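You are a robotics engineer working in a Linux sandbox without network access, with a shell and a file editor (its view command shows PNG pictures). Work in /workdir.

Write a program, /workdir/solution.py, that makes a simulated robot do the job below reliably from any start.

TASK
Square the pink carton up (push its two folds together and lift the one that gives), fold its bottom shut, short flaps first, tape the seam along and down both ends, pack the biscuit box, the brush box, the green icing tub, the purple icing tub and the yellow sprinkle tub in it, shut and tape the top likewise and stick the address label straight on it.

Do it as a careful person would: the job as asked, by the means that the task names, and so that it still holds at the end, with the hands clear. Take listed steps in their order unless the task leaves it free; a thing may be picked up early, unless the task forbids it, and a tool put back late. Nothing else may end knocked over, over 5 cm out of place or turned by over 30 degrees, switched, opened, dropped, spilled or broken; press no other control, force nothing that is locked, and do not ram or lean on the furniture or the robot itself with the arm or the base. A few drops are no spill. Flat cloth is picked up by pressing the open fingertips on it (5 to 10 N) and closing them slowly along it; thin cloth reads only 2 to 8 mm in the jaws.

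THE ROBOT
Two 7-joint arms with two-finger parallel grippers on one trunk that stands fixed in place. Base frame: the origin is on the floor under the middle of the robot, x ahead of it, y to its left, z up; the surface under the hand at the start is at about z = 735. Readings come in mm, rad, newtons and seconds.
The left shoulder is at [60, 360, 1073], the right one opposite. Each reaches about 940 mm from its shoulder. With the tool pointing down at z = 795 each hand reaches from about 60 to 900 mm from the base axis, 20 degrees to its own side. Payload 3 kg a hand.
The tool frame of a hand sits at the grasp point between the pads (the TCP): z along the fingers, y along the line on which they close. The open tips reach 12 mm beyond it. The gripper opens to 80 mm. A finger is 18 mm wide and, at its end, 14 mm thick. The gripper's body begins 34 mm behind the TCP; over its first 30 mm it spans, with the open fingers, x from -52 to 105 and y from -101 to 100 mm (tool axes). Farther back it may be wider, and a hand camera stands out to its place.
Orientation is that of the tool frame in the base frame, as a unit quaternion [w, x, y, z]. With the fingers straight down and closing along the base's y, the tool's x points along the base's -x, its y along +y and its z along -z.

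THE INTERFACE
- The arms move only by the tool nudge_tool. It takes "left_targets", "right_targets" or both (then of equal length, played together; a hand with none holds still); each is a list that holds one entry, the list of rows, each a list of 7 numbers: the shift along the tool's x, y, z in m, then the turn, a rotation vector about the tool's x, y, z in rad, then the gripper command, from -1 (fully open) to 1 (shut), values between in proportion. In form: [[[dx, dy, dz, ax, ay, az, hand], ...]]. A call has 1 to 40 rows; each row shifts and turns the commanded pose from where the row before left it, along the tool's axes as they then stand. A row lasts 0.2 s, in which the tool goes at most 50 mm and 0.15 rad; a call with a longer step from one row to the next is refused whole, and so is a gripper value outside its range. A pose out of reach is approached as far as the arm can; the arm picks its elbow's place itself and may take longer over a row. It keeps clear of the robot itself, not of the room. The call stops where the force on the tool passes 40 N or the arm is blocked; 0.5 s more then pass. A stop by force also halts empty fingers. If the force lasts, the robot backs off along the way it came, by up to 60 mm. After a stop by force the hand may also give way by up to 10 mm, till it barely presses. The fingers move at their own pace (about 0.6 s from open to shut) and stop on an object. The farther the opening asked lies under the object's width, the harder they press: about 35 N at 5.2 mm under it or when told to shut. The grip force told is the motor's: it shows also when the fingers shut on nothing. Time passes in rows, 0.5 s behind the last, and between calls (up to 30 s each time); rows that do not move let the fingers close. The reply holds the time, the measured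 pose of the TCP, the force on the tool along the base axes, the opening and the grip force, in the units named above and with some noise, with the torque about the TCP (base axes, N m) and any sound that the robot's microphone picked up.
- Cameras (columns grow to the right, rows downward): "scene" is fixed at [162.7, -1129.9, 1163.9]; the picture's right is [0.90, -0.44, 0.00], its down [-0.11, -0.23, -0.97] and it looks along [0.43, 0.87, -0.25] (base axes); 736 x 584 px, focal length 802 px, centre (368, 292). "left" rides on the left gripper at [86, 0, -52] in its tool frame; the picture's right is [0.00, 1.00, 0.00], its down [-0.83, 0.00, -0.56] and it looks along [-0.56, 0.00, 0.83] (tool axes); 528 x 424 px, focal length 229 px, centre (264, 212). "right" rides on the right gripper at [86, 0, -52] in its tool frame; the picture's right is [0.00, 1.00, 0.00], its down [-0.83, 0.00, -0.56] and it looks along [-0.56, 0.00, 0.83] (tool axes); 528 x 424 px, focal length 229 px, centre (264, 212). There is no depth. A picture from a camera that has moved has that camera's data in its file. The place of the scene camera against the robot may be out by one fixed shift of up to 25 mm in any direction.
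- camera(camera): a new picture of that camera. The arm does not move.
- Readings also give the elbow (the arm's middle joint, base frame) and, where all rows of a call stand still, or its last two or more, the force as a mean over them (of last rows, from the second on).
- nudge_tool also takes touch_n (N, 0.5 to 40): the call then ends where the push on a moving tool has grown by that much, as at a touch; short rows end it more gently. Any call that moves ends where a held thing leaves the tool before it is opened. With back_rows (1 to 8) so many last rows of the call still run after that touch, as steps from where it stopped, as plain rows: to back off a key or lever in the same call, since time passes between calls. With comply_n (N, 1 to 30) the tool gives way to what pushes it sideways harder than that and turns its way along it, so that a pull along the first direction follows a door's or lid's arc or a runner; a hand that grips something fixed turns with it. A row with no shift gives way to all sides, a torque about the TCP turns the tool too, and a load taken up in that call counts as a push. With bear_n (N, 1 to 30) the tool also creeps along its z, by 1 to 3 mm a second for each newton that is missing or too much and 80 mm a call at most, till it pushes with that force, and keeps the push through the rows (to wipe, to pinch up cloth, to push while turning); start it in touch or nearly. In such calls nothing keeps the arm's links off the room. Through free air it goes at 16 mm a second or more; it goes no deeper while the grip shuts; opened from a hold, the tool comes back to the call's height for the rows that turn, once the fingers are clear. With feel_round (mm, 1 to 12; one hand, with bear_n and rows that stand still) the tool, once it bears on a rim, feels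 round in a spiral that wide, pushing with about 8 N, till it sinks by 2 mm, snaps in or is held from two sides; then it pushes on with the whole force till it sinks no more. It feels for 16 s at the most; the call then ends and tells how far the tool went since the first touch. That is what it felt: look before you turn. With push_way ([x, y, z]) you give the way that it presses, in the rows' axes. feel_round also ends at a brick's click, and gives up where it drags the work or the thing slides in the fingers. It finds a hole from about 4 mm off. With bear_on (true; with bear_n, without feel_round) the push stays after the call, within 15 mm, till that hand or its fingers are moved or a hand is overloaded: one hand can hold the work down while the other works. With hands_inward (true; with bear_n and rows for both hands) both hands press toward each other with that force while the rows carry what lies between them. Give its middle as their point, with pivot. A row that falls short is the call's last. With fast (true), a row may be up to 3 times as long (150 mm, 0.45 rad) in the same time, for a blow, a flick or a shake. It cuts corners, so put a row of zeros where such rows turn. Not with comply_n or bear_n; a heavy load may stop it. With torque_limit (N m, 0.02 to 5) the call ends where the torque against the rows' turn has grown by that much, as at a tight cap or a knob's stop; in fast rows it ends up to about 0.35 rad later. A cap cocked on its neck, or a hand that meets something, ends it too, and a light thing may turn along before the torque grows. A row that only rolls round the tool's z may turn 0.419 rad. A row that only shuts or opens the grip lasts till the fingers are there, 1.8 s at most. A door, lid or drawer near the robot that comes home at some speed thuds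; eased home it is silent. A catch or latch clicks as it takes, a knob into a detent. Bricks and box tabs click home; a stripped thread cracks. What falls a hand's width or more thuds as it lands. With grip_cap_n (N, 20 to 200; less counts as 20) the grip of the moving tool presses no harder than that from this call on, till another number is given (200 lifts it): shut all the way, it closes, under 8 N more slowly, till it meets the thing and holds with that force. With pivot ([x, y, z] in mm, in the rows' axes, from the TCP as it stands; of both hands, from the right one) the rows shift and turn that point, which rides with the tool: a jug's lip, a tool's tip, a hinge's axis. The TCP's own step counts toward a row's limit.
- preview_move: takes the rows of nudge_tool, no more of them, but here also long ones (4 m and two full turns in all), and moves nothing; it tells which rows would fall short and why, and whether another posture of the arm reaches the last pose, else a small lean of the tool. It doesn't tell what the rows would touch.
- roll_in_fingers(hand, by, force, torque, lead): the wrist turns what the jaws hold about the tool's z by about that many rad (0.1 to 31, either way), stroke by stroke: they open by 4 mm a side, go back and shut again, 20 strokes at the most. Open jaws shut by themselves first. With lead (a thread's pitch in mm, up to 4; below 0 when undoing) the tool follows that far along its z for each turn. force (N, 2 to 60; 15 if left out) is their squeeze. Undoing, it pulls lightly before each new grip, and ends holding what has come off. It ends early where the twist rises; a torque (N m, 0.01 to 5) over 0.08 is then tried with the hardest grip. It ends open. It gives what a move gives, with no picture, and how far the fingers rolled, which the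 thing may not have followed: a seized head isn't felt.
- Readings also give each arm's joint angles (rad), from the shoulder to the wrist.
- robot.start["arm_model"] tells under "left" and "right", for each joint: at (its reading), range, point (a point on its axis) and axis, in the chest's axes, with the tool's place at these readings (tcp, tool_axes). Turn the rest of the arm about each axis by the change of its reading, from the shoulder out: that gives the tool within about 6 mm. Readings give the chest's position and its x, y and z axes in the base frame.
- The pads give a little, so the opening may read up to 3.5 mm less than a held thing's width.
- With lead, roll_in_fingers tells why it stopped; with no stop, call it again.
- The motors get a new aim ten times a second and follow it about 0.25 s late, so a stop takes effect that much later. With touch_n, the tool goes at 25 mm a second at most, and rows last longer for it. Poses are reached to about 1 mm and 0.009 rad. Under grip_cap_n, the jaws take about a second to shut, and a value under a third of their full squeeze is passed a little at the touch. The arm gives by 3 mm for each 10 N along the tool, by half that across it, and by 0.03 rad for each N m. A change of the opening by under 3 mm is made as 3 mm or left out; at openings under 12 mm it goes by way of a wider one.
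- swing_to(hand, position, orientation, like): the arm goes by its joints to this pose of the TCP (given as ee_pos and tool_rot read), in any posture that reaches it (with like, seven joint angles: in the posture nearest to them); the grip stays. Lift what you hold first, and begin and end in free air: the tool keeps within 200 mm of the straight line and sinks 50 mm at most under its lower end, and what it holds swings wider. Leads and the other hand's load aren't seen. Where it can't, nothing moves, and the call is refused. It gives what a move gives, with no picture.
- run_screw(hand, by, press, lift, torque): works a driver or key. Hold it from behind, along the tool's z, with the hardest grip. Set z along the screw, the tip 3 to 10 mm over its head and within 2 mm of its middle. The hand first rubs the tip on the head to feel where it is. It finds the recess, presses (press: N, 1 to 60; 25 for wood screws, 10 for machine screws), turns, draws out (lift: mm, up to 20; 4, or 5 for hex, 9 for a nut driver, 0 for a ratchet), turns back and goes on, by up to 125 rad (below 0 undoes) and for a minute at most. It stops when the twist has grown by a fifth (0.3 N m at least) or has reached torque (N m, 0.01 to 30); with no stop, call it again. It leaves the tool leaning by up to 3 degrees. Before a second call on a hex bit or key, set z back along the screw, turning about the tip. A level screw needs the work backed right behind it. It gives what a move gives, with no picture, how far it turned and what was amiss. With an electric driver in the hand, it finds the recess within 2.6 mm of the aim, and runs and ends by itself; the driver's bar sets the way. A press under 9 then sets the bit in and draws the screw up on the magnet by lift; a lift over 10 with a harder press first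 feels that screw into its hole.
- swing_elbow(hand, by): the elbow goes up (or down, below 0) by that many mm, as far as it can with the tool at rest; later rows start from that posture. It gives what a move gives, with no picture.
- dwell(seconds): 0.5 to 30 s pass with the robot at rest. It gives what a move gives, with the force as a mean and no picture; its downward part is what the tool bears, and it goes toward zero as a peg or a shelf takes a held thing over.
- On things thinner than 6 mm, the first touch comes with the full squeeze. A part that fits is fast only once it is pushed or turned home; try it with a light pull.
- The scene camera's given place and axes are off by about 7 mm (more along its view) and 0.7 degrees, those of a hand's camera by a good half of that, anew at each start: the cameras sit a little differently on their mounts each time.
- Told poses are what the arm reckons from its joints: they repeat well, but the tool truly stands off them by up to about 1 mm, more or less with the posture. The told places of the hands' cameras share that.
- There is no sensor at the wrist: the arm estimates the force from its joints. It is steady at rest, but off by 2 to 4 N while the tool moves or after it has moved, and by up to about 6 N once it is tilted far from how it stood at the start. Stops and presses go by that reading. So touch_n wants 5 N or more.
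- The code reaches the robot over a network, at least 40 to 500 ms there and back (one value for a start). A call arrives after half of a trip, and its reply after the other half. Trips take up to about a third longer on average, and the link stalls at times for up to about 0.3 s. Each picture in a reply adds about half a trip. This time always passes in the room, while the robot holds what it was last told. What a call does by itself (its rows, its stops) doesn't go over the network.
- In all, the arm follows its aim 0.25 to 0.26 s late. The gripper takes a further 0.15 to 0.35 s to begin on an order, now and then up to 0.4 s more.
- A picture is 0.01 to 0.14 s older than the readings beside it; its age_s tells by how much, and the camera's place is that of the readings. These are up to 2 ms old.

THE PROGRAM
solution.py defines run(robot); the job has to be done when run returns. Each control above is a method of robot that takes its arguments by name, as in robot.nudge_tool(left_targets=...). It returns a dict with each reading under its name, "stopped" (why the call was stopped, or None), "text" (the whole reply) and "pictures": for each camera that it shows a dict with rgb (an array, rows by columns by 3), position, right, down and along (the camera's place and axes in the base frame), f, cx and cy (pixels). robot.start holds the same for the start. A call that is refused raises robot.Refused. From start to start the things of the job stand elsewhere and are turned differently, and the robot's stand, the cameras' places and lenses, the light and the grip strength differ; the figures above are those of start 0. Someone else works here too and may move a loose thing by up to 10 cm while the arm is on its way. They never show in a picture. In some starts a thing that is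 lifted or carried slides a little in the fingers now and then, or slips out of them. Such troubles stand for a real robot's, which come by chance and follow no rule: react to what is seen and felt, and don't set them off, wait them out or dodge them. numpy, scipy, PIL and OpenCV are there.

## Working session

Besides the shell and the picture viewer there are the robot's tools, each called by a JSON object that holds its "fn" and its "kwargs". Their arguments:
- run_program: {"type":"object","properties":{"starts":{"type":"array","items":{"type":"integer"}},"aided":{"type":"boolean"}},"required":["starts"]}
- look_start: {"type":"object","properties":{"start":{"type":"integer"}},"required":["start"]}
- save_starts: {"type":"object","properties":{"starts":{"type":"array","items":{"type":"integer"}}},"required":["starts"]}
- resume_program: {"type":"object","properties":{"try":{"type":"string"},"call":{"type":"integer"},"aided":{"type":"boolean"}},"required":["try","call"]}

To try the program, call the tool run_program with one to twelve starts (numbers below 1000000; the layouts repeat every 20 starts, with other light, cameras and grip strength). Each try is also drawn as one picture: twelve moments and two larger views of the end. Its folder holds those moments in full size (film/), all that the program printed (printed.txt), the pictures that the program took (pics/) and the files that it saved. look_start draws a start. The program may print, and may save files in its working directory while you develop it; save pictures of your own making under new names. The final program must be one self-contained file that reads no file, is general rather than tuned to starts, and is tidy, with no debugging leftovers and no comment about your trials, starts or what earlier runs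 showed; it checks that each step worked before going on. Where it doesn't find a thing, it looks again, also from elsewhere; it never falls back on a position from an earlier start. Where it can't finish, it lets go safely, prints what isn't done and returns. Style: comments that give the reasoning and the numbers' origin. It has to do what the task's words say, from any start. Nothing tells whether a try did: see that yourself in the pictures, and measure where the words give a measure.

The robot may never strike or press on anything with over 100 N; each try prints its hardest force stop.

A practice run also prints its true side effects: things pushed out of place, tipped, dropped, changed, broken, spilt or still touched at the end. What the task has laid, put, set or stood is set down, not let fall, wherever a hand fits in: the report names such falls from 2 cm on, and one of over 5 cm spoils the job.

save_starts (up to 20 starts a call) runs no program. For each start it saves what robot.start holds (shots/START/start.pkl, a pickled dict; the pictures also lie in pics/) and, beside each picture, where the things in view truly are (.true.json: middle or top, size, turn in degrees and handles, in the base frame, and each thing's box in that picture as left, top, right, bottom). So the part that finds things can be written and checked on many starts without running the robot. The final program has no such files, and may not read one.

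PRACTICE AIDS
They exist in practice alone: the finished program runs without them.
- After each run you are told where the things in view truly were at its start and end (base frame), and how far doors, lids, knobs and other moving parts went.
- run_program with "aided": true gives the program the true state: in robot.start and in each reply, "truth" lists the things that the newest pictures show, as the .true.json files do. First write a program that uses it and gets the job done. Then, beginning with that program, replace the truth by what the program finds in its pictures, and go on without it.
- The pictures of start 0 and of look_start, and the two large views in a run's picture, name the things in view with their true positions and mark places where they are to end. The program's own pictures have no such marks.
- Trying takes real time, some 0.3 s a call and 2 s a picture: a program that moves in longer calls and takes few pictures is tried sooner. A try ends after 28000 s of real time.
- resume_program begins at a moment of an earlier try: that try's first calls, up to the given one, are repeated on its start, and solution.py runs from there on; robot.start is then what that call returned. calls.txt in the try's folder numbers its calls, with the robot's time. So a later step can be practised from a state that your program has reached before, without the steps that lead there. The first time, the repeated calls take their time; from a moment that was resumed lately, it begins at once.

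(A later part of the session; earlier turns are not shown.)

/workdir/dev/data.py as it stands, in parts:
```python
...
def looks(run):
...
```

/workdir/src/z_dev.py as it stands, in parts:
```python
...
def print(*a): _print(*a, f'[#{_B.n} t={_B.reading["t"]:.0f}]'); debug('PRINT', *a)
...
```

```bash
cd /workdir && python3 - <<'E'
import json, glob
for d in sorted(glob.glob('runs/07[45]_start*')):
    out=[]
    for l in open(d+'/looks.jsonl'):
        l=json.loads(l); r=l['reading']
        for h in ('left','right'):
            if r[h+'_grip_force']>5 and l['kind']=='see_carton' and l['step'].startswith('packing'):
                out.append(f"{l['step'].split()[2][:4]}:{h[0]} w{r[h+'_grip_width']} F{r[h+'_grip_force']}")
    print(d[5:], out)
E
sed -n 100,135p runs/075_start110/log.txt | cut -c1-180; cat runs/075_start117/calls.txt | sed -n 425,452p | cut -c1-200
```

```text
074_start1 ['gree:r w0.0 F26.5', 'gree:r w0.0 F26.0', 'gree:l w46.8 F33.9', 'gree:r w0.0 F26.4', 'purp:r w46.8 F34.1', 'yell:l w46.8 F34.0', 'bisc:l w50.9 F34.4', 'brus:l w32.9 F33.6']
074_start11 []
074_start15 ['gree:l w46.5 F30.1', 'purp:r w46.8 F29.8', 'yell:l w46.8 F29.7', 'bisc:l w51.1 F29.7', 'brus:r w32.9 F29.9']
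074_start18 ['gree:l w0.0 F30.7', 'gree:r w46.5 F40.2', 'purp:l w0.0 F31.1', 'purp:r w46.5 F39.7', 'yell:l w46.5 F39.9', 'bisc:l w51.0 F40.7', 'brus:r w32.7 F39.8']
074_start19 ['gree:l w0.0 F26.8', 'gree:r w46.6 F35.2', 'purp:l w0.0 F27.2', 'purp:r w46.5 F35.1', 'yell:l w46.8 F35.3', 'bisc:l w51.0 F34.3', 'brus:l w32.7 F34.3']
074_start2 ['gree:l w0.0 F19.8', 'gree:r w47.0 F26.0', 'purp:l w0.0 F20.6', 'purp:r w46.5 F25.5', 'yell:l w47.0 F25.6', 'bisc:l w51.2 F25.8', 'brus:l w33.0 F26.3']
074_start3 ['gree:l w0.0 F19.9', 'gree:r w46.8 F25.8', 'purp:l w46.4 F26.2', 'yell:l w46.8 F25.9', 'bisc:l w51.1 F25.1', 'brus:r w32.8 F26.1']
074_start5 ['gree:l w0.0 F28.6', 'gree:r w46.9 F37.1', 'purp:l w46.5 F37.1', 'yell:r w46.5 F37.2', 'bisc:l w50.9 F36.3', 'brus:r w32.7 F37.0']
074_start6 ['gree:r w0.0 F26.4', 'gree:r w0.0 F27.0', 'gree:r w46.9 F38.5', 'purp:r w46.5 F38.2', 'yell:r w46.2 F38.3', 'bisc:l w50.8 F37.9', 'brus:r w32.9 F38.2', 'brus:r w32.9 F38.2']
074_start9 ['gree:r w46.4 F41.3', 'purp:r w46.7 F40.9', 'yell:r w46.7 F40.8', 'bisc:r w50.9 F41.0', 'brus:r w32.8 F41.1', 'brus:r w32.8 F41.1']
075_start100 ['gree:l w0.0 F31.1', 'gree:r w46.7 F39.5', 'purp:l w46.5 F39.6', 'yell:l w46.4 F40.1', 'bisc:l w50.9 F39.9', 'brus:r w32.7 F40.0']
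075_start104 ['gree:l w0.0 F31.2', 'gree:r w46.7 F40.5', 'purp:l w46.8 F40.0', 'yell:r w46.4 F39.4', 'bisc:l w50.9 F39.6', 'brus:r w32.7 F38.7']
075_start107 []
075_start108 ['gree:l w0.0 F17.7', 'gree:r w46.5 F22.8']
075_start110 []
075_start111 []
075_start112 ['gree:l w0.0 F34.3', 'gree:r w47.0 F43.9', 'purp:l w46.7 F43.7']
075_start113 []
075_start114 ['gree:l w0.0 F19.0', 'gree:r w47.0 F23.6', 'purp:l w0.0 F19.1', 'purp:r w46.6 F24.1', 'yell:l w0.0 F18.6', 'yell:r w46.6 F23.9', 'bisc:l w51.4 F23.8', 'brus:l w32.9 F23.8']
075_start115 []
075_start116 ['gree:l w0.0 F29.9', 'gree:r w46.9 F37.7', 'purp:l w0.0 F29.7', 'purp:r w46.9 F37.6', 'yell:l w46.7 F37.7', 'bisc:l w50.9 F37.5', 'brus:r w32.9 F37.8']
075_start117 ['gree:l w0.0 F29.1', 'gree:r w46.9 F38.2', 'purp:l w46.4 F37.4', 'yell:l w46.2 F37.5']
   >> swing_to refused: it found no way there; nothing moved
#111 206s ready<lay R[ 480 -300 1140] F[ 0  0 -4] w22.0
   >> swing_to refused: it found no way there; nothing moved
#112 207s ready<lay R[ 480 -300 1140] F[ 0  0 -5] w22.0
   >> swing_to refused: it found no way there; nothing moved
#113 208s ready<lay R[ 480 -300 1140] F[ 0  0 -5] w22.0
   >> swing_to refused: it found no way there; nothing moved
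#114 208s ready<lay R[ 480 -300 1140] F[ 0  0 -5] w22.0
   >> swing_to refused: it found no way there; nothing moved
#115 209s ready<lay R[ 480 -300 1140] F[ 0  0 -4] w22.0
#116 214s ready<lay R[ 515 -242 1225] F[ 0  0 -3] w22.0
#117 216s ready<hold_flaps L[ 582  206 1148] F[ 2 -3  1] w79.6
   >> heard: thud
   >> stopped (right hand): the held thing left the tool; the commanded pose is now the measured one
PRINT While taping the bottom: stopped (right hand): the held thing left the tool; the commanded pose is now the measured one.
   ready score 0.1
#118 218s ready<rest L[ 580  420 1200] F[0 1 1] w79.6
#119 221s ready<put_gun_back R[ 552 -390 1014] F[0 0 0] w0.0
#120 223s jaws<let_go R[ 552 -390 1014] F[0 0 0] w49.9
PRINT While taping the bottom: the tape gun has slipped out of the hand.
#121 224s withdraw< R[ 551 -390 1040] F[0 0 0] w49.9
#122 227s ready<rest L[ 480  300 1140] F[1 0 1] w79.6
#123 228s ready<rest R[ 480 -300 1140] F[-1 -1  0] w49.9
   #126 carton [510.  -4.  89.  -2.  92.  92.  41.  43.] 0.95/412 err [ 1.3  1.5 -0.1 -0.3] true [90. 90. 42. 42.] 
   #126 find green icing tub [ 716. -246.    1.] 0.75/92 0.75/92 0.75/92 err [0.5 0.4 0. ] 
   #126 find purple icing tub [463. 202.   0.] 0.55/44 0.55/44 0.56/45 err [ 2.6 -0.  -0. ] 
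   #126 find yellow sprinkle tub [557. 321.   1.] 0.51/38 0.51/38 err [0.6 2.6 0. ] 
   #126 find biscuit box [720.  79. -25.] 0.63/52 0.63/52 0.44/16 0.36/9 err [-1.2  0.8 -1.9] 
   #126 find brush box [738. -79. -86.] 0.95/89 err [-0.9 -0.6  0. ] 
   #126 find tape gun None 0.01/3 0.16/15 0.04/6 0.07/17
   #126 find label None 0.56/36 0.56/36 0.25/28 0.15/7
#127 232s ready<survey L[ 490  186 1110] F[0 1 0] w79.6
#128 234s ready<survey R[ 490 -193 1110] F[0 0 1] w49.9
   #130 find tape gun None 0.01/3 0.10/14 0.06/20 0.04/15
   #130 find label [662. 275.   8.] 0.72/100 0.72/100 0.32/16 0.25/28 err [ 0.5  1.7 -0. ] 
#131 239s ready<survey L[ 600  186 1081] F[-1  0  1] w79.6
425 897.2 s nudge_tool
426 900.0 s nudge_tool
427 902.3 s nudge_tool
428 905.0 s nudge_tool
429 907.2 s nudge_tool
430 909.8 s nudge_tool
431 914.3 s swing_to
432 916.3 s swing_to
433 916.7 s camera
434 917.4 s camera
435 918.1 s camera
436 922.0 s swing_to
437 924.9 s swing_to
438 925.4 s camera
439 926.1 s camera
440 929.4 s swing_to
441 934.4 s swing_to
442 935.7 s nudge_tool
443 936.1 s camera
444 938.6 s nudge_tool
445 939.1 s camera
446 940.5 s nudge_tool
447 943.2 s nudge_tool
448 945.6 s nudge_tool
449 947.9 s nudge_tool
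450 950.5 s nudge_tool
451 953.2 s nudge_tool
452 957.5 s swing_to
```

View /workdir/runs/075_start117/film.png

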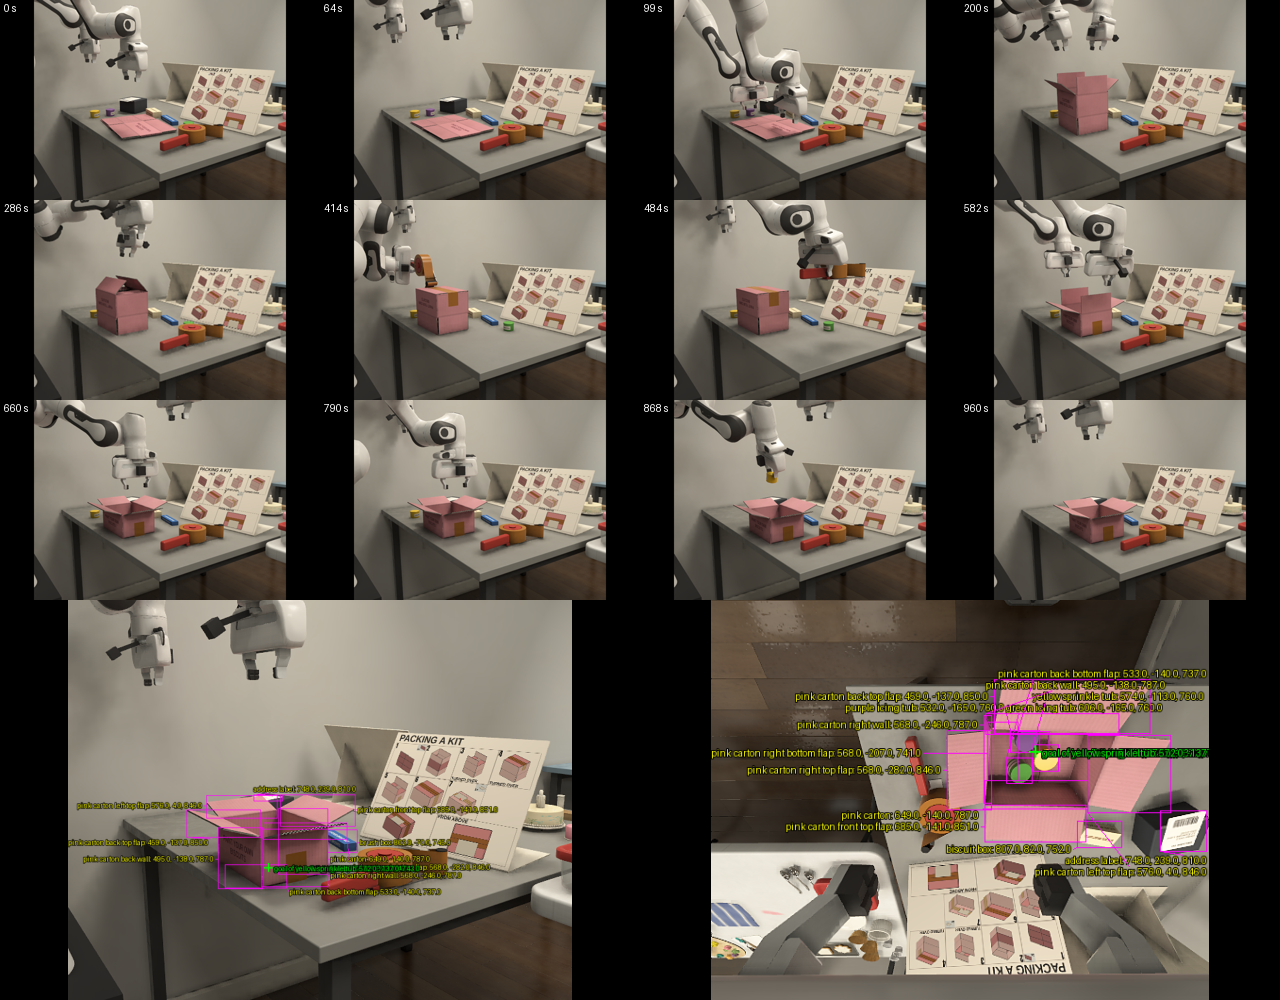

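```bash
cd /workdir && for d in runs/075_start* runs/074_start{1,2,3,5}; do echo "$d"; grep "held tape" $d/log.txt | cut -c1-150; done; grep -h "inside" runs/075_start*/log.txt
```

```text
runs/075_start100
   #118 held tape gun [-2.9  0.6 -0.5] 0.61/103 0.61/104 0.62/105 true [-1.4  0.2  0.7]
   #176 held tape gun [ 0.1  1.7 -0.8] 0.75/24 0.78/25 true [-0.8 -0.7  1.1]
   #393 held tape gun [-2.4  0.8 -0.5] 0.62/103 0.62/102 0.62/103 true [-1.   0.7  1.1]
   #454 held tape gun [ 1.   1.4 -0.5] 0.75/24 0.81/26 true [-0.6 -1.   1.1]
runs/075_start104
   #155 held tape gun [-5.8  1.   0.5] 0.44/62 0.45/64 0.44/62 true [-5.1  0.9  1.6]
   #215 held tape gun [-4.4  1.9  0.2] 0.69/66 0.69/66 0.69/66 true [-3.6 -0.8  2. ]
   #454 held tape gun [0. 0. 0.] 0.40/54 0.39/53 0.39/53 true [-2.9  1.   1.8]
   #520 held tape gun [-3.1  2.3  0.2] 0.71/66 0.70/65 0.71/66 true [-2.3 -0.1  2. ]
   #559 held tape gun [0. 0. 0.] 0.38/47 0.38/47 0.39/49 true [-4.9  0.8  0.9]
runs/075_start107
   #137 held tape gun [0. 0. 0.] 0.43/82 0.43/82 0.43/82 true [1.9 0.7 1.8]
runs/075_start108
   #125 held tape gun [ 0.2 -1.1 -0.6] 0.51/88 0.51/88 0.51/87 true [1.  0.7 0.8]
   #187 held tape gun [ 2.1 -2.   0. ] 0.51/53 0.50/52 0.51/53 true [2.3 0.3 0.5]
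runs/075_start110
runs/075_start111
   #159 held tape gun [0. 0. 0.] 0.27/38 0.26/37 0.27/38 true [-1.7  0.2  1.5]
   #216 held tape gun [ 1.3 -1.6 -0.2] 0.63/99 0.63/99 0.63/99 true [ 0.1  0.1 -0. ]
   #249 held tape gun [0. 0. 0.] 0.25/36 0.25/36 0.24/35 true [-2.4 -0.   1.9]
   #306 held tape gun [ 0.  -1.1 -0.4] 0.60/92 0.60/92 0.61/94 true [-1.  -0.4  2. ]
   #339 held tape gun [0. 0. 0.] 0.26/38 0.25/37 0.26/38 true [0.1 0.5 1.4]
   #394 held tape gun [ 2.8 -2.1 -0.2] 0.64/104 0.64/105 0.64/104 true [1.1 0.3 0.4]
   #427 held tape gun [0. 0. 0.] 0.25/35 0.26/36 0.25/35 true [-1.8 -0.7  1.4]
   #484 held tape gun [-0.2 -2.1 -0.9] 0.64/101 0.64/101 0.64/101 true [-1.4 -0.4  0.7]
runs/075_start112
   #124 held tape gun [-1.3 -1.3  0.3] 0.64/120 0.64/120 0.64/120 true [ 0.   0.7 -0.4]
   #186 held tape gun [ 0.4 -1.4 -0.1] 0.73/38 0.73/38 0.73/38 true [ 0.2  0.2 -1.5]
runs/075_start113
   #139 held tape gun [-2.6 -2.   0. ] 0.45/80 0.45/80 0.45/80 true [-0.5  0.2  0.9]
runs/075_start114
   #119 held tape gun [ 0.8 -0.8  0. ] 0.59/108 0.58/106 0.59/108 true [1.6 0.  1.3]
   #180 held tape gun [ 3.4 -1.9 -0.3] 0.68/55 0.68/55 0.69/56 true [ 2.8  0.4 -0.3]
   #486 held tape gun [-0.4 -1.2 -0.4] 0.56/106 0.56/106 0.56/106 true [ 0.1 -0.4  0.5]
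   #541 held tape gun [ 4.2 -2.3 -0.4] 0.73/58 0.73/58 0.73/58 true [ 3.6 -0.1 -0.5]
runs/075_start115
runs/075_start116
   #122 held tape gun [ 1.3 -3.8 -0. ] 0.49/102 0.50/103 0.49/102 true [ 3.6  0.9 -0.8]
   #180 held tape gun [ 5.  -2.9 -0.3] 0.48/58 0.48/58 0.49/59 true [ 3.1  0.4 -0.4]
   #455 held tape gun [ 4.5 -3.5  0.8] 0.52/64 0.52/64 0.52/64 true [ 2.8 -0.  -2. ]
   #486 held tape gun [ 2.3 -3.3  0.4] 0.50/96 0.50/96 0.50/96 true [ 4.2 -0.5  0.1]
   #545 held tape gun [ 6.  -2.4  0.6] 0.50/60 0.50/60 0.50/60 true [ 3.4 -0.6 -1. ]
runs/075_start117
   #160 held tape gun [-2.8  0.9  0.7] 0.60/102 0.60/102 0.60/102 true [-0.5 -0.1  1.2]
   #218 held tape gun [-0.2  1.1 -0.2] 0.78/25 true [-0.5  0.2  0.4]
runs/074_start1
   #134 held tape gun [-3.  -1.7 -0.2] 0.56/100 0.56/99 0.58/103 true [-1.5 -0.1 -0.4]
   #195 held tape gun [ 1.3 -3.2  0.6] 0.49/36 0.49/36 0.49/36 true [-0.8 -0.3  0.1]
   #480 held tape gun [-3.3 -1.2  0.2] 0.58/112 0.58/112 0.58/111 true [-3.4  0.4  0.2]
   #543 held tape gun [ 0.3 -2.3  0.2] 0.52/38 0.52/38 0.52/38 true [-1.2  0.1  0.1]
runs/074_start2
   #119 held tape gun [-1.8 -0.9  0.4] 0.51/70 0.51/70 0.49/68 true [-0.3 -0.1  0.6]
   #178 held tape gun [ 0.8  0.2 -1.2] 0.58/28 0.55/26 0.65/31 true [1.2 0.1 0.4]
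   #444 held tape gun [-3.2 -1.4  0.1] 0.49/67 0.49/67 0.49/67 true [-1.3 -0.4 -0. ]
   #499 held tape gun [ 1.7  0.4 -1. ] 0.57/28 0.55/27 0.62/31 true [2.5 0.  0.5]
runs/074_start3
   #138 held tape gun [-2.9  0.  -0.1] 0.58/102 0.59/103 0.59/103 true [-1.5  0.8  0.4]
   #197 held tape gun [ 2.8 -1.1 -0.4] 0.61/27 0.58/25 0.56/25 true [ 1.5 -0.2  0.9]
   #426 held tape gun [-1.8 -1.1 -0.1] 0.62/108 0.61/107 0.62/108 true [-0.3 -0.2 -0.2]
   #482 held tape gun [ 3.2 -1.8 -0.6] 0.55/28 0.55/28 0.52/27 true [ 1.8 -0.6  1.1]
runs/074_start5
   #134 held tape gun [-0.2 -1.9 -0. ] 0.59/99 0.57/97 0.59/100 true [ 1.4 -0.2 -0.4]
   #194 held tape gun [ 4.3 -1.7 -0.2] 0.84/26 true [ 3.   0.2 -0.7]
   #449 held tape gun [-0.8 -1.4  0.3] 0.62/105 0.62/105 0.63/107 true [ 0.3  0.3 -0.4]
   #508 held tape gun [ 2.9 -0.9 -0.1] 0.90/26 true [-0.5 -0.2 -0.4]
   #249 inside green icing tub True [-25.  33. 760.] tilt 9
   #271 inside purple icing tub True [-24. -34. 759.] tilt 8
   #292 inside yellow sprinkle tub True [ 24.   1. 759.] tilt 8
   #313 inside biscuit box True [  0.   2. 795.] tilt 0
   #335 inside brush box True [  1.   1. 822.] tilt 0
   #289 inside green icing tub True [-22.  36. 759.] tilt 8
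   #331 inside purple icing tub True [-27. -37. 759.] tilt 8
   #353 inside yellow sprinkle tub True [ 25.  -3. 760.] tilt 8
   #375 inside biscuit box True [ -0.  -0. 795.] tilt 1
   #397 inside brush box True [  1.   1. 822.] tilt 1
   #260 inside green icing tub True [-22.  34. 759.] tilt 8
   #259 inside green icing tub True [-24.  36. 760.] tilt 9
   #281 inside purple icing tub True [-23. -35. 759.] tilt 8
   #266 inside green icing tub True [-23.  35. 759.] tilt 8
   #287 inside purple icing tub True [-24. -38. 759.] tilt 8
   #310 inside yellow sprinkle tub False [ 23.  -3. 759.] tilt 8
   #333 inside yellow sprinkle tub True [ 23.  -2. 759.] tilt 8
   #355 inside biscuit box True [  1.   1. 795.] tilt 0
   #402 inside brush box True [ -0.   3. 822.] tilt 0
   #258 inside green icing tub True [-28.  34. 760.] tilt 9
   #308 inside purple icing tub True [-23. -33. 759.] tilt 8
   #330 inside yellow sprinkle tub True [ 23.   0. 759.] tilt 7
   #351 inside biscuit box True [  1.  -1. 795.] tilt 1
   #384 inside brush box True [  0.   1. 822.] tilt 1
   #291 inside green icing tub True [-27.  34. 760.] tilt 9
   #339 inside purple icing tub False [201.  34. 753.] tilt 0
   #397 inside purple icing tub True [-28. -40. 760.] tilt 10
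   #418 inside yellow sprinkle tub True [ 25.   1. 760.] tilt 9
```

```bash
cd /workdir && grep -v "heard: rip" runs/075_start113/log.txt | awk '/===== folding the bottom/,/===== taping/' | cut -c1-170
```

```text
===== folding the bottom shut 49 84.5 cpu 8
#50 87s ready<begin L[ 498  169 1096] F[ 0  2 -1] w79.7 R[ 497 -178 1096] F[ 0  2 -1] w80.0
#51 89s ready<begin L[ 480  300 1140] F[0 1 0] w79.7
#52 93s ready<begin L[ 570   97 1045] F[ 0  2 -1] w79.7
#53 96s ready<begin R[ 351 -102 1045] F[-1  2  0] w80.0
   #56 carton [461.  -5.  90.   1.   1.   3.   0.  -1.] 0.87/456 0.87/526 err [ 0.6 -2.   0.3  1.1] true [-0. -0.  0.  0.] 
#57 99s begin<splay L[521  32 985] F[0 1 0] w79.7 R[401 -44 984] F[0 1 0] w80.0
#58 104s splay<shut L[590  33 917] F[1 3 3] w79.6 R[333 -43 917] F[-3  0  4] w80.0
#59 107s splay<shut L[ 568   33 1102] F[-1  1 -1] w79.7 R[ 355  -44 1102] F[ 0  2 -1] w80.0
   #62 carton [460.  -5.  90.  -1.  -1.   1. -51. -51.] 0.82/571 0.86/599 err [-0.2 -0.5  0.3 -0.6] true [ -0.  -0. -51. -51.] 
#63 109s ready<begin L[ 568   33 1102] F[-2  1 -1] w49.7 R[ 355  -44 1101] F[ 0  2 -1] w50.0
#64 112s ready<begin L[ 459  193 1151] F[-1  0  0] w49.7
#65 113s ready<begin L[ 460  193 1041] F[0 0 0] w49.7
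#66 116s ready<begin R[ 462 -202 1041] F[ 0  2 -1] w50.0
   #69 carton [463.  -4.  91.  -1.   1.   2. -51. -51.] 0.97/470 0.96/466 err [2.1 0.5 0.5 0.2] true [ -0.  -0. -51. -51.] 
#70 119s begin<fold_short L[461 132 980] F[ 0  2 -2] w49.7 R[ 463 -139  982] F[-1  2  1] w50.0
#71 123s fold_short<shut L[462  67 965] F[-1  4  2] w49.7 R[463 -75 967] F[0 0 4] w50.0
   #74 carton [462.  -4.  92.  -1.  46.  45. -50. -52.] 0.78/373 err [ 1.2  0.2  0.7 -0.6] true [ 46.  45. -50. -51.] 
#75 128s fold_short<shut L[460  74 887] F[ 0 -6  7] w49.7 R[463 -82 888] F[0 7 6] w50.0
#76 137s dwell<fold_short
#77 141s fold_short<shut L[ 460   54 1042] F[-2  1 -3] w49.7 R[ 462  -63 1044] F[ 0  2 -1] w50.0
#78 143s ready<begin L[ 460   54 1042] F[-2  1 -2] w79.7 R[ 462  -62 1044] F[ 0  2 -1] w80.0
#79 144s ready<begin L[ 460   54 1152] F[ 0  2 -2] w79.7
#80 146s ready<begin L[ 621   99 1066] F[-1  0  0] w79.7
#81 149s ready<begin R[ 301 -107 1064] F[-1  2  0] w80.0
   #84 carton [460.  -5.  92.  -1.  92.  92. -50. -51.] 0.95/549 err [ 0.7 -0.6  0.2 -0.1] true [ 91.  92. -51. -51.] 
#85 153s begin<fold_long L[620  38 955] F[0 0 0] w79.7 R[300 -50 955] F[-1  2  0] w80.0
#86 156s fold_long<shut L[561  36 985] F[ 2  0 -4] w79.7 R[358 -47 985] F[-3  2 -2] w80.0
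#87 161s fold_long<shut L[507  32 934] F[2 2 5] w79.6 R[414 -45 935] F[0 0 8] w80.0
   >> stopped in row 21 (left hand): the force on the tool changed by as much as was asked; the commanded pose now lies on the row's line, as far along as the tool got
#88 165s fold_long<shut L[ 537   36 1098] F[ 0  1 -2] w79.7 R[ 384  -47 1097] F[-2  3 -1] w80.0
PRINT While folding the bottom shut: a long flap jams on a short one.
#89 166s part_arms<withdraw R[ 384  -76 1097] F[0 1 0] w80.0
#90 170s ready<rest L[ 480  300 1250] F[ 2  2 -2] w79.7
#91 172s ready<rest L[ 480  300 1140] F[1 1 0] w79.7
#92 174s ready<rest R[ 480 -300 1140] F[0 2 0] w80.0
   #95 carton [459.  -5.  94.  -1.  92.  92.  28.  33.] 0.70/332 0.72/346 0.79/366 err [1.7 0.5 0.7 0.9] true [91. 92. 29. 33.] 
   #95 find green icing tub [ 669. -255.   -2.] 0.71/79 0.71/79 0.71/79 0.71/79 err [3.5 1.  0. ] 
   #95 find purple icing tub None 0.44/32 0.44/32
   #95 find yellow sprinkle tub None 0.32/30 0.32/30
   #95 find biscuit box [767.  67. -89.] 0.98/79 err [-1.6 -1.2  0.8] 
   #95 find brush box [718. -93.  77.] 0.92/81 err [ 1.7  0.1 -0.1] 
   #95 find tape gun [ 436. -417.    7.] 0.81/214 err [ 2.9 -1.5 -0.1] 
   #95 find label [710. 233.  26.] 0.97/78 err [-0.6 -1.4  0.1] 
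#96 178s ready<survey L[ 439  185 1110] F[ 1  1 -2] w79.7
#97 180s ready<survey R[ 439 -194 1110] F[-1  0  0] w80.0
   #99 find purple icing tub [545. 394.  -2.] 0.63/67 0.63/67 0.63/67 err [ 0.8  2.5 -0. ] 
   #99 find yellow sprinkle tub None 0.37/63 0.37/63
#100 184s ready<survey L[ 549  185 1080] F[0 1 0] w79.7
#101 188s ready<survey R[ 549 -195 1080] F[-1  3 -1] w80.0
   #103 find yellow sprinkle tub None 0.37/72 0.38/74
#104 190s ready<survey L[ 589  245 1170] F[ 0  0 -1] w79.7
#105 192s ready<survey R[ 589 -255 1170] F[-1  2 -1] w80.0
   #107 find yellow sprinkle tub None 0.35/72 0.36/74
#108 194s ready<survey L[ 430  375 1170] F[ 1  1 -1] w79.7
#109 196s ready<survey R[ 430 -385 1170] F[-1  1 -1] w80.0
   #111 find yellow sprinkle tub None 0.37/103 0.37/103
===== taping the bottom 111 196.3 cpu 15
```

```bash
cd /workdir && grep -v "heard: rip" runs/075_start107/log.txt | awk '/===== folding the bottom/,/===== taping/' | grep -v "find \|ready" | cut -c1-170
```

```text
===== folding the bottom shut 49 88.2 cpu 8
   #56 carton [481. -47.  90.   1.   1.   1.  -0.  -0.] 0.86/496 0.93/535 err [ 1.1 -1.3  0.4  0.6] true [-0. -0.  0.  0.] 
#57 105s begin<splay L[540  -8 985] F[1 1 1] w80.0 R[421 -85 984] F[ 1 -2  0] w80.0
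#58 110s splay<shut L[608  -8 918] F[3 0 4] w79.6 R[354 -85 916] F[-1 -1  4] w80.0
#59 113s splay<shut L[ 587   -7 1101] F[ 0 -1 -2] w80.0 R[ 375  -85 1101] F[ 0  0 -2] w80.0
   #62 carton [481. -48.  90.  -0.  -1.   0. -51. -52.] 0.84/617 0.85/618 err [ 1.  -1.7  0.2 -0.2] true [ -0.  -0. -51. -51.] 
   #68 carton [482. -46.  90.   0.   1.   2. -52. -52.] 0.95/518 0.97/526 err [ 2.2 -0.2  0.3  0.4] true [ -0.  -0. -51. -51.] 
#69 126s begin<fold_short L[481  89 982] F[1 0 1] w49.9 R[ 483 -182  981] F[1 0 0] w49.9
#70 130s fold_short<shut L[481  25 966] F[0 1 6] w49.9 R[ 484 -118  966] F[ 0 -1  3] w49.9
   #73 carton [482. -47.  91.   0.  47.  45. -51. -51.] 0.84/457 err [ 2.4 -0.5  0.7  0.3] true [ 46.  46. -50. -51.] 
#74 136s fold_short<shut L[481  32 887] F[ 2 -9  8] w49.9 R[ 484 -125  887] F[-2  6  5] w49.9
#75 144s dwell<fold_short
#76 149s fold_short<shut L[ 481   12 1042] F[ 1  0 -1] w49.9 R[ 484 -106 1042] F[ 0 -1 -1] w49.9
   #83 carton [482. -47.  91.   0.  92.  92. -51. -52.] 0.89/544 err [ 2.1 -1.5 -0.1  0.3] true [ 92.  92. -50. -51.] 
#84 162s begin<fold_long L[643  -7 955] F[0 0 2] w80.0 R[320 -88 952] F[ 1  0 -1] w80.0
#85 165s fold_long<shut L[585  -7 984] F[ 3  0 -2] w80.0 R[379 -87 983] F[-2  0  0] w80.0
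#86 170s fold_long<shut L[530 -10 935] F[1 0 5] w80.0 R[436 -85 937] F[-1 -1  4] w80.0
   >> stopped in row 21 (left hand): the force on the tool changed by as much as was asked; the commanded pose now lies on the row's line, as far along as the tool got
#87 174s fold_long<shut L[ 558   -7 1097] F[-1  0 -1] w80.0 R[ 405  -86 1097] F[ 0 -1 -2] w80.0
PRINT While folding the bottom shut: a long flap jams on a short one.
#88 176s part_arms<withdraw R[ 404 -116 1097] F[ 0 -1 -1] w80.0
   #94 carton [477. -48.  92.  -1.  92.  92.  25.  32.] 0.90/401 err [ 1.8 -1.1  0.6  0.6] true [91. 92. 25. 33.] 
===== taping the bottom 110 205.6 cpu 14
```

```bash
cd /workdir && grep -v "heard: rip" runs/075_start113/log.txt | awk '/===== taping the bottom/,0' | grep -v "find \|refused" | cut -c1-170 | sed -n 8,110p; grep -h -A1 "fold_long<shut" runs/07[45]_*/log.txt | grep -B1 "stopped" | grep fold_long | cut -c1-120
```

```text
#120 210s jaws<take R[ 489 -411  764] F[-2  0  2] w21.8
#121 211s take_gun<seal R[ 489 -411  784] F[-1  3 -5] w21.8
#122 214s take_gun<seal R[ 488 -411 1014] F[-1  1 -5] w21.8
   ready score 0.1
#123 216s ready<rest L[ 580  420 1200] F[0 1 0] w79.7
#124 218s ready<lay R[ 480 -301 1140] F[ 0  1 -4] w21.8
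#125 219s ready<lay R[ 480 -300 1140] F[-1  1 -6] w21.8
#126 220s ready<lay R[ 480 -300 1140] F[-1  1 -6] w21.8
#127 221s ready<lay R[ 480 -300 1140] F[-1  1 -6] w21.8
#128 225s ready<lay R[ 472 -204 1224] F[ 0  2 -4] w21.8
#129 228s ready<hold_flaps L[ 454   70 1101] F[-1  2 -2] w79.7
   #131 carton [459.  -4.  94.  -3.  92.  92.  29.  33.] 0.83/361 err [ 1.8  1.   0.5 -0.3] true [91. 92. 29. 33.] 
#132 229s hold_flaps<lay L[ 434   70 1028] F[ 1  4 -2] w79.7
#133 236s hold_flaps<lay L[456  72 931] F[-1  1 18] w80.0
#134 239s hold_flaps<lay L[455  84 926] F[ 0  1 10] w79.8
#136 241s jaws<hold_flaps L[454  84 925] F[0 2 8] w55.9
#137 244s up_right_wall<lay R[ 468 -171 1047] F[-1  2 -4] w21.8
   #139 held tape gun [-2.6 -2.   0. ] 0.45/80 0.45/80 0.45/80 true [-0.5  0.2  0.9]
#140 247s up_right_wall<lay R[ 465 -148 1046] F[-1  1 -5] w21.8
#141 248s up_right_wall<lay R[ 464 -143 1045] F[ 0 -1 -5] w21.8
#142 249s up_right_wall<lay R[ 464 -143 1045] F[ 0  0 -4] w21.8
#143 250s up_right_wall<lay R[ 464 -143 1045] F[ 0  0 -4] w21.8
#144 252s up_right_wall<lay R[ 465 -144 1045] F[ 0 -2 -3] w21.8
#145 253s up_right_wall<lay R[ 464 -145 1045] F[-1 -3 -4] w22.0
#146 255s up_right_wall<lay R[ 464 -145 1055] F[ 0 -4 -6] w22.4
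#147 256s up_right_wall<lay R[ 465 -144 1065] F[ 0 -4 -5] w22.6
#148 258s up_right_wall<lay R[ 465 -144 1075] F[ 1 -3 -5] w22.8
#149 260s up_right_wall<lay R[ 466 -145 1085] F[-1 -3 -5] w22.9
#150 264s up_right_wall<lay R[ 466 -146 1116] F[-1  1 -4] w21.8
   #152 carton [506.   6.  89.  -2.  92.  92.  90.  90.] 0.75/117 0.83/133 err [ 1.6 -1.8 -0.8 -3.9] true [91. 92. 45. 32.] 
#153 269s along_seam<lay R[ 503  -95 1117] F[-1 -1 -5] w21.8
#154 270s press<along_seam R[ 503  -95 1115] F[-1 -3 -2] w21.8
#155 271s press<along_seam R[ 503  -95 1114] F[ 0 -3 -2] w21.8
#156 272s press<along_seam R[ 503  -95 1112] F[ 0 -3 -2] w21.8
#157 273s press<along_seam R[ 503  -95 1111] F[ 0 -4 -2] w21.8
#158 274s press<along_seam R[ 503  -95 1109] F[-1 -3 -1] w21.8
#159 276s press<along_seam R[ 502  -95 1108] F[ 0 -3 -2] w21.8
#160 277s press<along_seam R[ 502  -95 1106] F[ 0 -4 -2] w21.8
#161 278s press<along_seam R[ 503  -95 1106] F[ 0 -5 -2] w21.8
#162 281s along_seam<lay R[ 505  -68 1105] F[ 0 -8 -2] w24.8
#163 283s along_seam<lay R[ 506  -39 1104] F[  1 -10  -3] w29.6
#164 286s along_seam<lay R[ 503   16 1103] F[ 0  1 -5] w21.8
#165 288s along_seam<lay L[454 105 952] F[-1  1 -1] w55.8
#166 290s along_seam<lay L[ 556  255 1053] F[ 1  2 -2] w55.8
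   ready score 0.1
#167 294s ready<rest L[ 580  420 1200] F[ 0  1 -1] w55.8
#168 297s along_seam<lay R[ 503   56 1104] F[-1  1 -4] w21.8
#169 300s along_seam<lay R[ 504  105 1103] F[ 0  2 -4] w21.8
#170 305s along_seam<lay R[ 505  268 1012] F[-1  1 -3] w21.8
   #172 carton [510.  85.  91.  -2.  92.  92.  90.  90.] 0.83/151 err [ 1.3 -0.4  0.5 -0.3] true [91. 92. 43. 30.] 
   ready score -7.65
#173 306s ready<down_left_wall L[ 580  420 1200] F[ 0  0 -1] w79.8
#174 310s ready<down_left_wall L[ 608   76 1030] F[ 0  2 -1] w79.8
#175 312s down_left_wall<lay L[568  75 946] F[1 1 4] w79.7
#176 315s down_left_wall<lay L[570  74 928] F[-1  3 18] w80.0
   #178 carton [515.  84.  87.  -1.  92.  92.  90.  90.] 0.60/207 0.60/204 0.60/204 err [-0.7 -2.4 -0.1  0.1] true [91. 92. 90. 18.] 
#179 321s down_left_wall<lay R[ 518  334 1010] F[ 0  2 -4] w21.8
   >> right hand out of reach, approached as far as the arm can: row 24 (row 24: the arm is stretched; short by 4.0 mm and 0.0 rad)
PRINT While taping the bottom: a pose was out of reach.
#180 323s withdraw< R[ 518  333 1114] F[-1  1 -4] w21.8
#181 325s withdraw< L[568  74 976] F[ 0  2 -1] w79.8
#182 326s part_arms<withdraw L[598  75 976] F[-1  1 -1] w79.8
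#183 327s part_arms<withdraw L[628  75 976] F[-1  2 -2] w79.8
   ready score 0.1
#184 328s ready<rest L[ 630   74 1094] F[-2  1 -1] w79.8
#185 332s ready<rest L[ 580  420 1310] F[-1  1 -2] w79.8
#186 334s ready<rest L[ 580  420 1200] F[ 0  1 -2] w79.8
   route right 2 0
   route right 2 0
   route right 2 0
   route right 2 0
   route right 2 0
   route right 2 0
   route right 2 0
   route right 2 0
   route right 2 0
   route right 2 0
   route right 2 -81
   route right 2 0
   route right 2 -165
   route right 2 0
   route right 2 0
   route right 2 0
   route right 2 0
   route right 2 0
   route right 2 0
   route right 2 0
   route right 2 0
   route right 2 0
   route right 2 0
   route right 2 -81
   route right 2 0
   route right 2 -165
   route right 2 0
   route right 2 0
   route right 2 0
   route right 2 0
   route right 2 0
   route right 2 0
   route right 2 0
   route right 2 0
   route right 2 0
   route right 2 0
#86 170s fold_long<shut L[530 -10 935] F[1 0 5] w80.0 R[436 -85 937] F[-1 -1  4] w80.0
#87 161s fold_long<shut L[507  32 934] F[2 2 5] w79.6 R[414 -45 935] F[0 0 8] w80.0
```

```bash
cd /workdir && for d in runs/07[45]_start*; do echo "$d $(grep -B1 'dwell<fold_long' $d/log.txt | grep 'fold_long<shut' | sed 's/.*shut//; s/w[0-9.]*//g' | tr '\n' '|')  $(grep -A12 'dwell<fold_long' $d/log.txt | grep -m2 ' carton ' | sed 's/.*true//' | tr '\n' ' ')"; done | cut -c1-230
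```

```text
runs/074_start1  L[507  -5 932] F[ 2  0 10]  R[416 -84 930] F[-3  0  8] | L[509 -23 858] F[4 1 7]  R[413 -94 857] F[-3 -3  9] |   [92. 92. 40. 44.]   [94. 96. 30. 32.]  
runs/074_start11  L[619  -7 931] F[ 4 -2 10]  R[530 -83 930] F[-4 -1 10] |   [92. 91. 43. 44.]  
runs/074_start15  L[486  10 931] F[5 0 9]  R[393 -66 929] F[-2 -1 11] | L[484  18 858] F[ 6 -1  8]  R[388 -54 857] F[-4 -1 10] |   [91. 92. 43. 45.]   [94. 94. 31. 33.]  
runs/074_start18  L[487 -36 930] F[ 3 -2 11]  R[ 395 -114  930] F[-4  2  9] | L[487 -36 857] F[ 4  2 10]  R[ 393 -111  856] F[-5 -1 10] |   [91. 92. 46. 45.]   [93. 94. 34. 35.]  
runs/074_start19  L[488  24 930] F[ 6 -2 11]  R[398 -53 930] F[-6 -3 10] | L[490  -2 857] F[ 4 -1 14]  R[393 -73 856] F[-6 -3 12] |   [93. 91. 44. 45.]   [94. 94. 34. 35.]  
runs/074_start2  L[499  44 931] F[ 5 -1  9]  R[407 -33 929] F[-5 -3  9] | L[499  31 858] F[ 5  0 10]  R[403 -40 857] F[-3 -1  8] |   [92. 92. 43. 47.]   [95. 94. 32. 33.]  
runs/074_start3  L[537  23 931] F[ 3 -3 11]  R[445 -56 930] F[-5 -1  9] | L[555  17 858] F[ 5 -1  9]  R[462 -58 857] F[-3  0 10] |   [92. 91. 43. 45.]   [94. 94. 31. 33.]  
runs/074_start5  L[552 -10 931] F[5 1 9]  R[462 -87 930] F[-5  0 10] | L[556 -12 858] F[ 5  0 10]  R[461 -85 856] F[-3  0  9] |   [92. 93. 44. 44.]   [95. 93. 33. 34.]  
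runs/074_start6  L[484 -48 931] F[ 4 -1  9]  R[ 393 -125  929] F[-6 -2 10] | L[500 -50 858] F[ 4 -2  8]  R[ 403 -120  856] F[-4 -1 10] |   [92. 92. 44. 48.]   [97. 92. 33. 36.] BAD 
runs/074_start9  L[487 -58 931] F[ 4 -2  9]  R[ 396 -135  930] F[-4  0 11] | L[494 -40 858] F[0 1 7]  R[ 396 -111  856] F[-5  2 12] |   [91. 93. 43. 47.]   [93. 95. 30. 36.]  
runs/075_start100  L[558  24 931] F[ 7  1 11]  R[466 -52 930] F[-2  1  8] | L[549  12 858] F[6 0 6]  R[455 -62 857] F[-2 -1 10] |   [92. 90. 42. 45.]   [95. 94. 32. 33.]  
runs/075_start104  L[488  43 930] F[ 5 -2 12]  R[396 -33 930] F[-5 -4  9] | L[496  42 858] F[ 4 -2  9]  R[400 -33 857] F[-5 -1  9] |   [92. 92. 45. 46.]   [95. 94. 33. 33.]  
runs/075_start107   
runs/075_start108  L[538   3 930] F[ 4 -1 12]  R[446 -71 930] F[-2 -1  7] |   [92. 91. 45. 44.]  
runs/075_start110  L[556  -6 932] F[ 7 -2 10]  R[464 -80 931] F[-6 -1  9] |   [91. 90. 42. 42.]  
runs/075_start111  L[620 -10 932] F[ 2 -3 10]  R[525 -83 930] F[-4 -4  8] |   [91. 92. 43. 44.]  
runs/075_start112  L[558   3 932] F[ 2  2 12]  R[466 -75 930] F[-2 -2  7] |   [92. 92. 40. 44.]  
runs/075_start113   
runs/075_start114  L[485 -40 931] F[ 6 -2 10]  R[ 393 -114  930] F[-2 -3  9] | L[493 -40 858] F[ 4  2 10]  R[ 398 -113  856] F[-2 -2  7] |   [90. 92. 43. 45.]   [94. 93. 31. 35.]  
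runs/075_start115   
runs/075_start116  L[485 -10 932] F[ 4 -1 14]  R[395 -86 930] F[-3 -1  5] | L[485  17 858] F[ 7  1 11]  R[385 -54 856] F[-6  0  9] |   [91. 93. 38. 46.]   [95. 94. 32. 35.]  
runs/075_start117  L[618  24 931] F[ 2 -4 11]  R[526 -52 930] F[-5  1 11] |   [93. 91. 42. 46.]  
```

```bash
cd /workdir && grep -v "heard: rip" runs/075_start104/log.txt | awk '/===== taping the top/,0' | grep -v "find \|refused\|route" | cut -c1-150 | sed -n 12,112p
```

```text
#442 868s ready<rest L[ 581  420 1200] F[ 0 -2  0] w79.9
#443 873s ready<lay R[ 443 -192 1152] F[-2 -2 -4] w21.9
#444 875s ready<hold_flaps L[ 449   82 1029] F[ 0  0 -1] w79.9
   #446 carton [448.   7.  88.   2.  92.  92.  32.  33.] 0.74/323 0.74/323 0.74/323 err [-0.4  0.6 -0.5 -0.1] true [95. 94. 33. 33.] 
#447 878s hold_flaps<lay L[432  82 955] F[ 0 -1 -1] w79.9
#448 884s hold_flaps<lay L[451  81 856] F[-1 -2 12] w79.2
#449 887s hold_flaps<lay L[451  93 853] F[ 0 -2 10] w79.9
#451 890s jaws<hold_flaps L[451  94 853] F[ 1 -2 10] w55.9
#452 893s up_right_wall<lay R[ 444 -161  975] F[-2 -2 -4] w21.9
   #454 held tape gun [0. 0. 0.] 0.40/54 0.39/53 0.39/53 true [-2.9  1.   1.8]
#455 896s up_right_wall<lay R[ 445 -137  975] F[-3 -2 -4] w21.9
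#456 898s up_right_wall<lay R[ 445 -134  974] F[-1 -6 -4] w21.9
#457 899s up_right_wall<lay R[ 444 -133  974] F[-2 -7 -3] w21.9
#458 900s up_right_wall<lay R[ 444 -134  975] F[-1 -5 -6] w21.9
#459 902s up_right_wall<lay R[ 445 -133  974] F[-2 -6 -4] w21.9
#460 903s up_right_wall<lay R[ 445 -134  974] F[-2 -7 -5] w21.9
#461 905s up_right_wall<lay R[ 445 -134  984] F[-1 -7 -5] w21.9
#462 907s up_right_wall<lay R[ 446 -134  994] F[-2 -8 -4] w21.9
#463 909s up_right_wall<lay R[ 446 -134 1004] F[-2 -8 -4] w21.9
#464 911s up_right_wall<lay R[ 446 -134 1015] F[-2 -7 -2] w21.9
#465 914s up_right_wall<lay R[ 445 -135 1045] F[-2 -1 -5] w21.9
   #467 carton [450.  22.  86.   2.  92.  92.  90.  90.] 0.71/95 0.71/95 0.71/95 err [-0.5 -6.  -0.  -0.4] true [95. 94. 90. 90.] BAD
#468 920s along_seam<lay R[ 444  -76 1046] F[-2 -2 -3] w21.9
#469 921s press<along_seam R[ 444  -76 1045] F[-1 -3 -4] w21.9
#470 922s press<along_seam R[ 444  -76 1043] F[ 0 -2 -4] w21.9
#471 924s press<along_seam R[ 444  -77 1041] F[-1 -2 -4] w21.9
#472 925s press<along_seam R[ 445  -76 1040] F[-1 -2 -4] w21.9
#473 926s press<along_seam R[ 445  -76 1038] F[-1 -2 -3] w21.9
#474 928s press<along_seam R[ 445  -76 1036] F[-1 -3 -4] w21.9
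#475 929s press<along_seam R[ 444  -76 1035] F[-1 -2 -4] w21.9
#476 930s press<along_seam R[ 444  -76 1034] F[-1 -2 -4] w21.9
#477 933s along_seam<lay R[ 446  -46 1034] F[-1 -3 -4] w21.9
#478 936s along_seam<lay R[ 448  -16 1034] F[-1 -2 -4] w21.9
#479 939s along_seam<lay R[ 452   33 1033] F[ 0 -2 -4] w21.9
   >> heard: snap
#480 941s along_seam<lay L[451 115 880] F[ 0 -2 -2] w55.9
#481 944s along_seam<lay L[561 264 979] F[ 0 -2 -2] w55.9
   ready score 0.1
#482 948s ready<rest L[ 580  420 1200] F[-1  0  1] w55.9
#483 950s along_seam<lay R[ 454   73 1033] F[-1 -3 -5] w21.9
#484 954s along_seam<lay R[ 458  122 1033] F[-1 -2 -4] w21.9
#485 959s along_seam<lay R[469 286 940] F[-2 -2 -4] w21.9
   #487 carton [451.  29.  86.   2.  92.  92.  90.  90.] 0.75/136 0.77/137 err [ 0.2  1.1 -0.3 -0.4] true [95. 94. 90. 90.] 
   ready score -0.21
#488 961s ready<down_left_wall L[ 580  420 1200] F[-2  0  1] w79.9
#489 965s ready<down_left_wall L[548  11 956] F[-2 -1  0] w79.9
#490 967s down_left_wall<lay L[508  13 872] F[-1 -1  0] w79.9
#491 970s down_left_wall<lay L[508  13 854] F[-5  2 15] w80.0
   #493 carton [450.  28.  86.   2.  92.  92.  90.  90.] 0.86/297 err [-0.1 -0.5 -0.2 -0.1] true [95. 94. 90. 90.] 
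#494 976s down_left_wall<lay R[473 324 909] F[-1 -2 -4] w21.9
#495 978s press<down_left_wall R[473 323 909] F[-2 -3 -5] w21.9
#496 979s press<down_left_wall R[472 321 909] F[ 0 -2 -4] w21.9
#497 980s press<down_left_wall R[473 319 908] F[-1 -2 -5] w21.9
#498 982s press<down_left_wall R[472 318 909] F[-1 -1 -5] w21.9
#499 983s press<down_left_wall R[472 317 908] F[-1 -3 -4] w21.9
#500 984s press<down_left_wall R[472 315 909] F[-1 -2 -3] w21.9
#501 986s press<down_left_wall R[472 313 909] F[-2 -3 -4] w21.9
#502 987s press<down_left_wall R[471 312 909] F[-1 -2 -5] w21.9
#503 988s press<down_left_wall R[471 311 910] F[-1  0 -5] w21.9
#504 990s press<down_left_wall R[471 311 909] F[-1  2 -4] w21.9
#505 992s down_left_wall<lay R[470 310 899] F[-2  4 -3] w21.9
#506 994s down_left_wall<lay R[470 310 889] F[ 0  4 -3] w21.9
#507 996s down_left_wall<lay R[470 310 879] F[-1  4 -4] w21.9
#508 998s down_left_wall<lay R[470 310 869] F[ 0  5 -4] w21.9
#509 1000s cut<down_left_wall R[469 300 886] F[-1  4 -4] w21.9
#510 1003s cut<down_left_wall R[468 281 912] F[ 0  2 -4] w21.9
#511 1005s cut<down_left_wall R[466 258 935] F[-1  3 -4] w21.9
#512 1007s cut<down_left_wall R[466 246 944] F[-1  2 -4] w21.9
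#513 1008s cut<down_left_wall R[465 238 950] F[-2  3 -5] w21.9
   >> heard: snap
#514 1011s down_left_wall<lay R[470 292 945] F[-1 -2 -4] w21.9
#515 1014s down_left_wall<lay L[548  11 957] F[-1  0 -1] w79.9
   ready score 0.1
#516 1018s ready<rest L[ 580  420 1200] F[-2 -1  1] w79.9
#517 1025s down_left_wall<lay R[ 433 -193 1154] F[ 0 -1 -4] w21.9
#518 1029s ready<put_gun_back R[ 514 -370 1013] F[ 0  0 -4] w21.9
   #520 held tape gun [-3.1  2.3  0.2] 0.71/66 0.70/65 0.71/66 true [-2.3 -0.1  2. ]
#521 1033s put_gun_back<seal R[ 519 -368  794] F[ 0  1 -4] w21.9
#522 1036s put_gun_back<seal R[ 519 -368  766] F[ 1  0 -3] w21.9
#523 1039s jaws<let_go R[ 520 -368  765] F[0 0 0] w49.9
#524 1042s put_gun_back<seal R[ 518 -369  883] F[0 0 0] w49.9
#525 1043s put_gun_back<seal R[ 518 -369 1013] F[0 1 0] w49.9
#526 1045s ready<rest L[ 480  300 1140] F[-2  2  0] w79.9
#527 1047s ready<rest R[ 480 -300 1140] F[0 1 0] w49.9
   #530 carton [450.  28.  86.   2.  92.  92.  90.  90.] 0.74/387 0.74/387 0.74/387 err [-1.3  0.9  0.4 -0.4] true [95. 94. 90. 90.] 
   #530 taped False 
PRINT While taping the top: the tape does not run along the seam and down both ends.
   #533 carton [450.  28.  86.   2.  92.  92.  90.  90.] 0.71/371 0.71/371 0.71/371 err [-1.1  0.9  0.4 -0.7] true [95. 94. 90. 90.] 
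   #536 carton [450.  28.  86.   2.  92.  92.  90.  90.] 0.74/383 0.74/383 0.74/383 err [-1.2  1.   0.4 -0.7] true [95. 94. 90. 90.] 
   #536 taped False 
#537 1054s ready<take_gun R[ 516 -369 1014] F[-1  1  0] w49.9
#538 1056s close_in<take_gun R[ 516 -369  885] F[-1  1  0] w49.9
#540 1058s close_in<take_gun R[ 517 -369  819] F[0 0 1] w49.9
#542 1059s take_gun<seal R[ 520 -369  794] F[1 1 0] w49.9
#543 1062s take_gun<seal R[ 521 -369  764] F[0 0 1] w49.9
#544 1064s jaws<take R[ 521 -369  764] F[1 2 0] w21.9
#545 1066s take_gun<seal R[ 520 -369  784] F[ 0  1 -4] w21.9
#546 1068s take_gun<seal R[ 520 -370 1014] F[-1  0 -4] w21.9
   ready score 0.1
#547 1070s ready<rest L[ 580  420 1200] F[ 0 -1  1] w79.9
   ready score -0.11
```

```bash
cd /workdir && cat dev/mont.py | head -30; ls runs/075_start104/pics | awk -F_ '$1>440 && $1<535' | grep png | tr '\n' ' '; grep -n "heard" runs/075_start104/log.txt | awk -F: '$1>480' | head -40 | tr '\n' ' '; grep -A1 -E "^#(45[5-9]|46[0-9]|47[0-9])" runs/075_start104/log.txt | grep -B1 heard | cut -c1-60
```

```text
import sys,cv2,numpy as np,glob,os
# usage: mont.py out cols scale files...
out,cols,sc=sys.argv[1],int(sys.argv[2]),float(sys.argv[3])
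ims=[]
for f in sys.argv[4:]:
    crop=None
    if '@' in f:
        f,c=f.split('@'); crop=[int(x) for x in c.split(',')]
    im=cv2.imread(f)
    if crop: im=im[crop[1]:crop[3],crop[0]:crop[2]]
    im=cv2.resize(im,None,fx=sc,fy=sc,interpolation=cv2.INTER_CUBIC if sc>1 else cv2.INTER_AREA)
    cv2.putText(im,os.path.basename(f)[:-4],(3,14),0,0.5,(0,0,255),1); ims.append(im)
H=max(i.shape[0] for i in ims);W=max(i.shape[1] for i in ims)
rows=(len(ims)+cols-1)//cols
c=np.zeros((rows*H,cols*W,3),np.uint8)
for k,i in enumerate(ims): c[k//cols*H:k//cols*H+i.shape[0],k%cols*W:k%cols*W+i.shape[1]]=i
cv2.imwrite(out,c)
441_right.png 450_scene.png 451_left.png 452_right.png 461_scene.png 462_left.png 463_right.png 467_right.png 469_right.png 478_scene.png 479_left.png 483_scene.png 486_scene.png 487_left.png 499_scene.png 500_left.png 519_scene.png 520_left.png 525_scene.png 526_left.png 493:   >> heard: rip 496:   >> heard: rip 499:   >> heard: rip 505:   >> heard: snap 552:   >> heard: rip 559:   >> heard: rip 562:   >> heard: rip 564:   >> heard: rip 579:   >> heard: snap #456 898s up_right_wall<lay R[ 445 -134  974] F[-1 -6 -4] w2
   >> heard: rip
--
#461 905s up_right_wall<lay R[ 445 -134  984] F[-1 -7 -5] w2
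   >> heard: rip
--
#463 909s up_right_wall<lay R[ 446 -134 1004] F[-2 -8 -4] w2
   >> heard: rip
#464 911s up_right_wall<lay R[ 446 -134 1015] F[-2 -7 -2] w2
   >> heard: rip
--
#479 939s along_seam<lay R[ 452   33 1033] F[ 0 -2 -4] w21.9
   >> heard: snap
```

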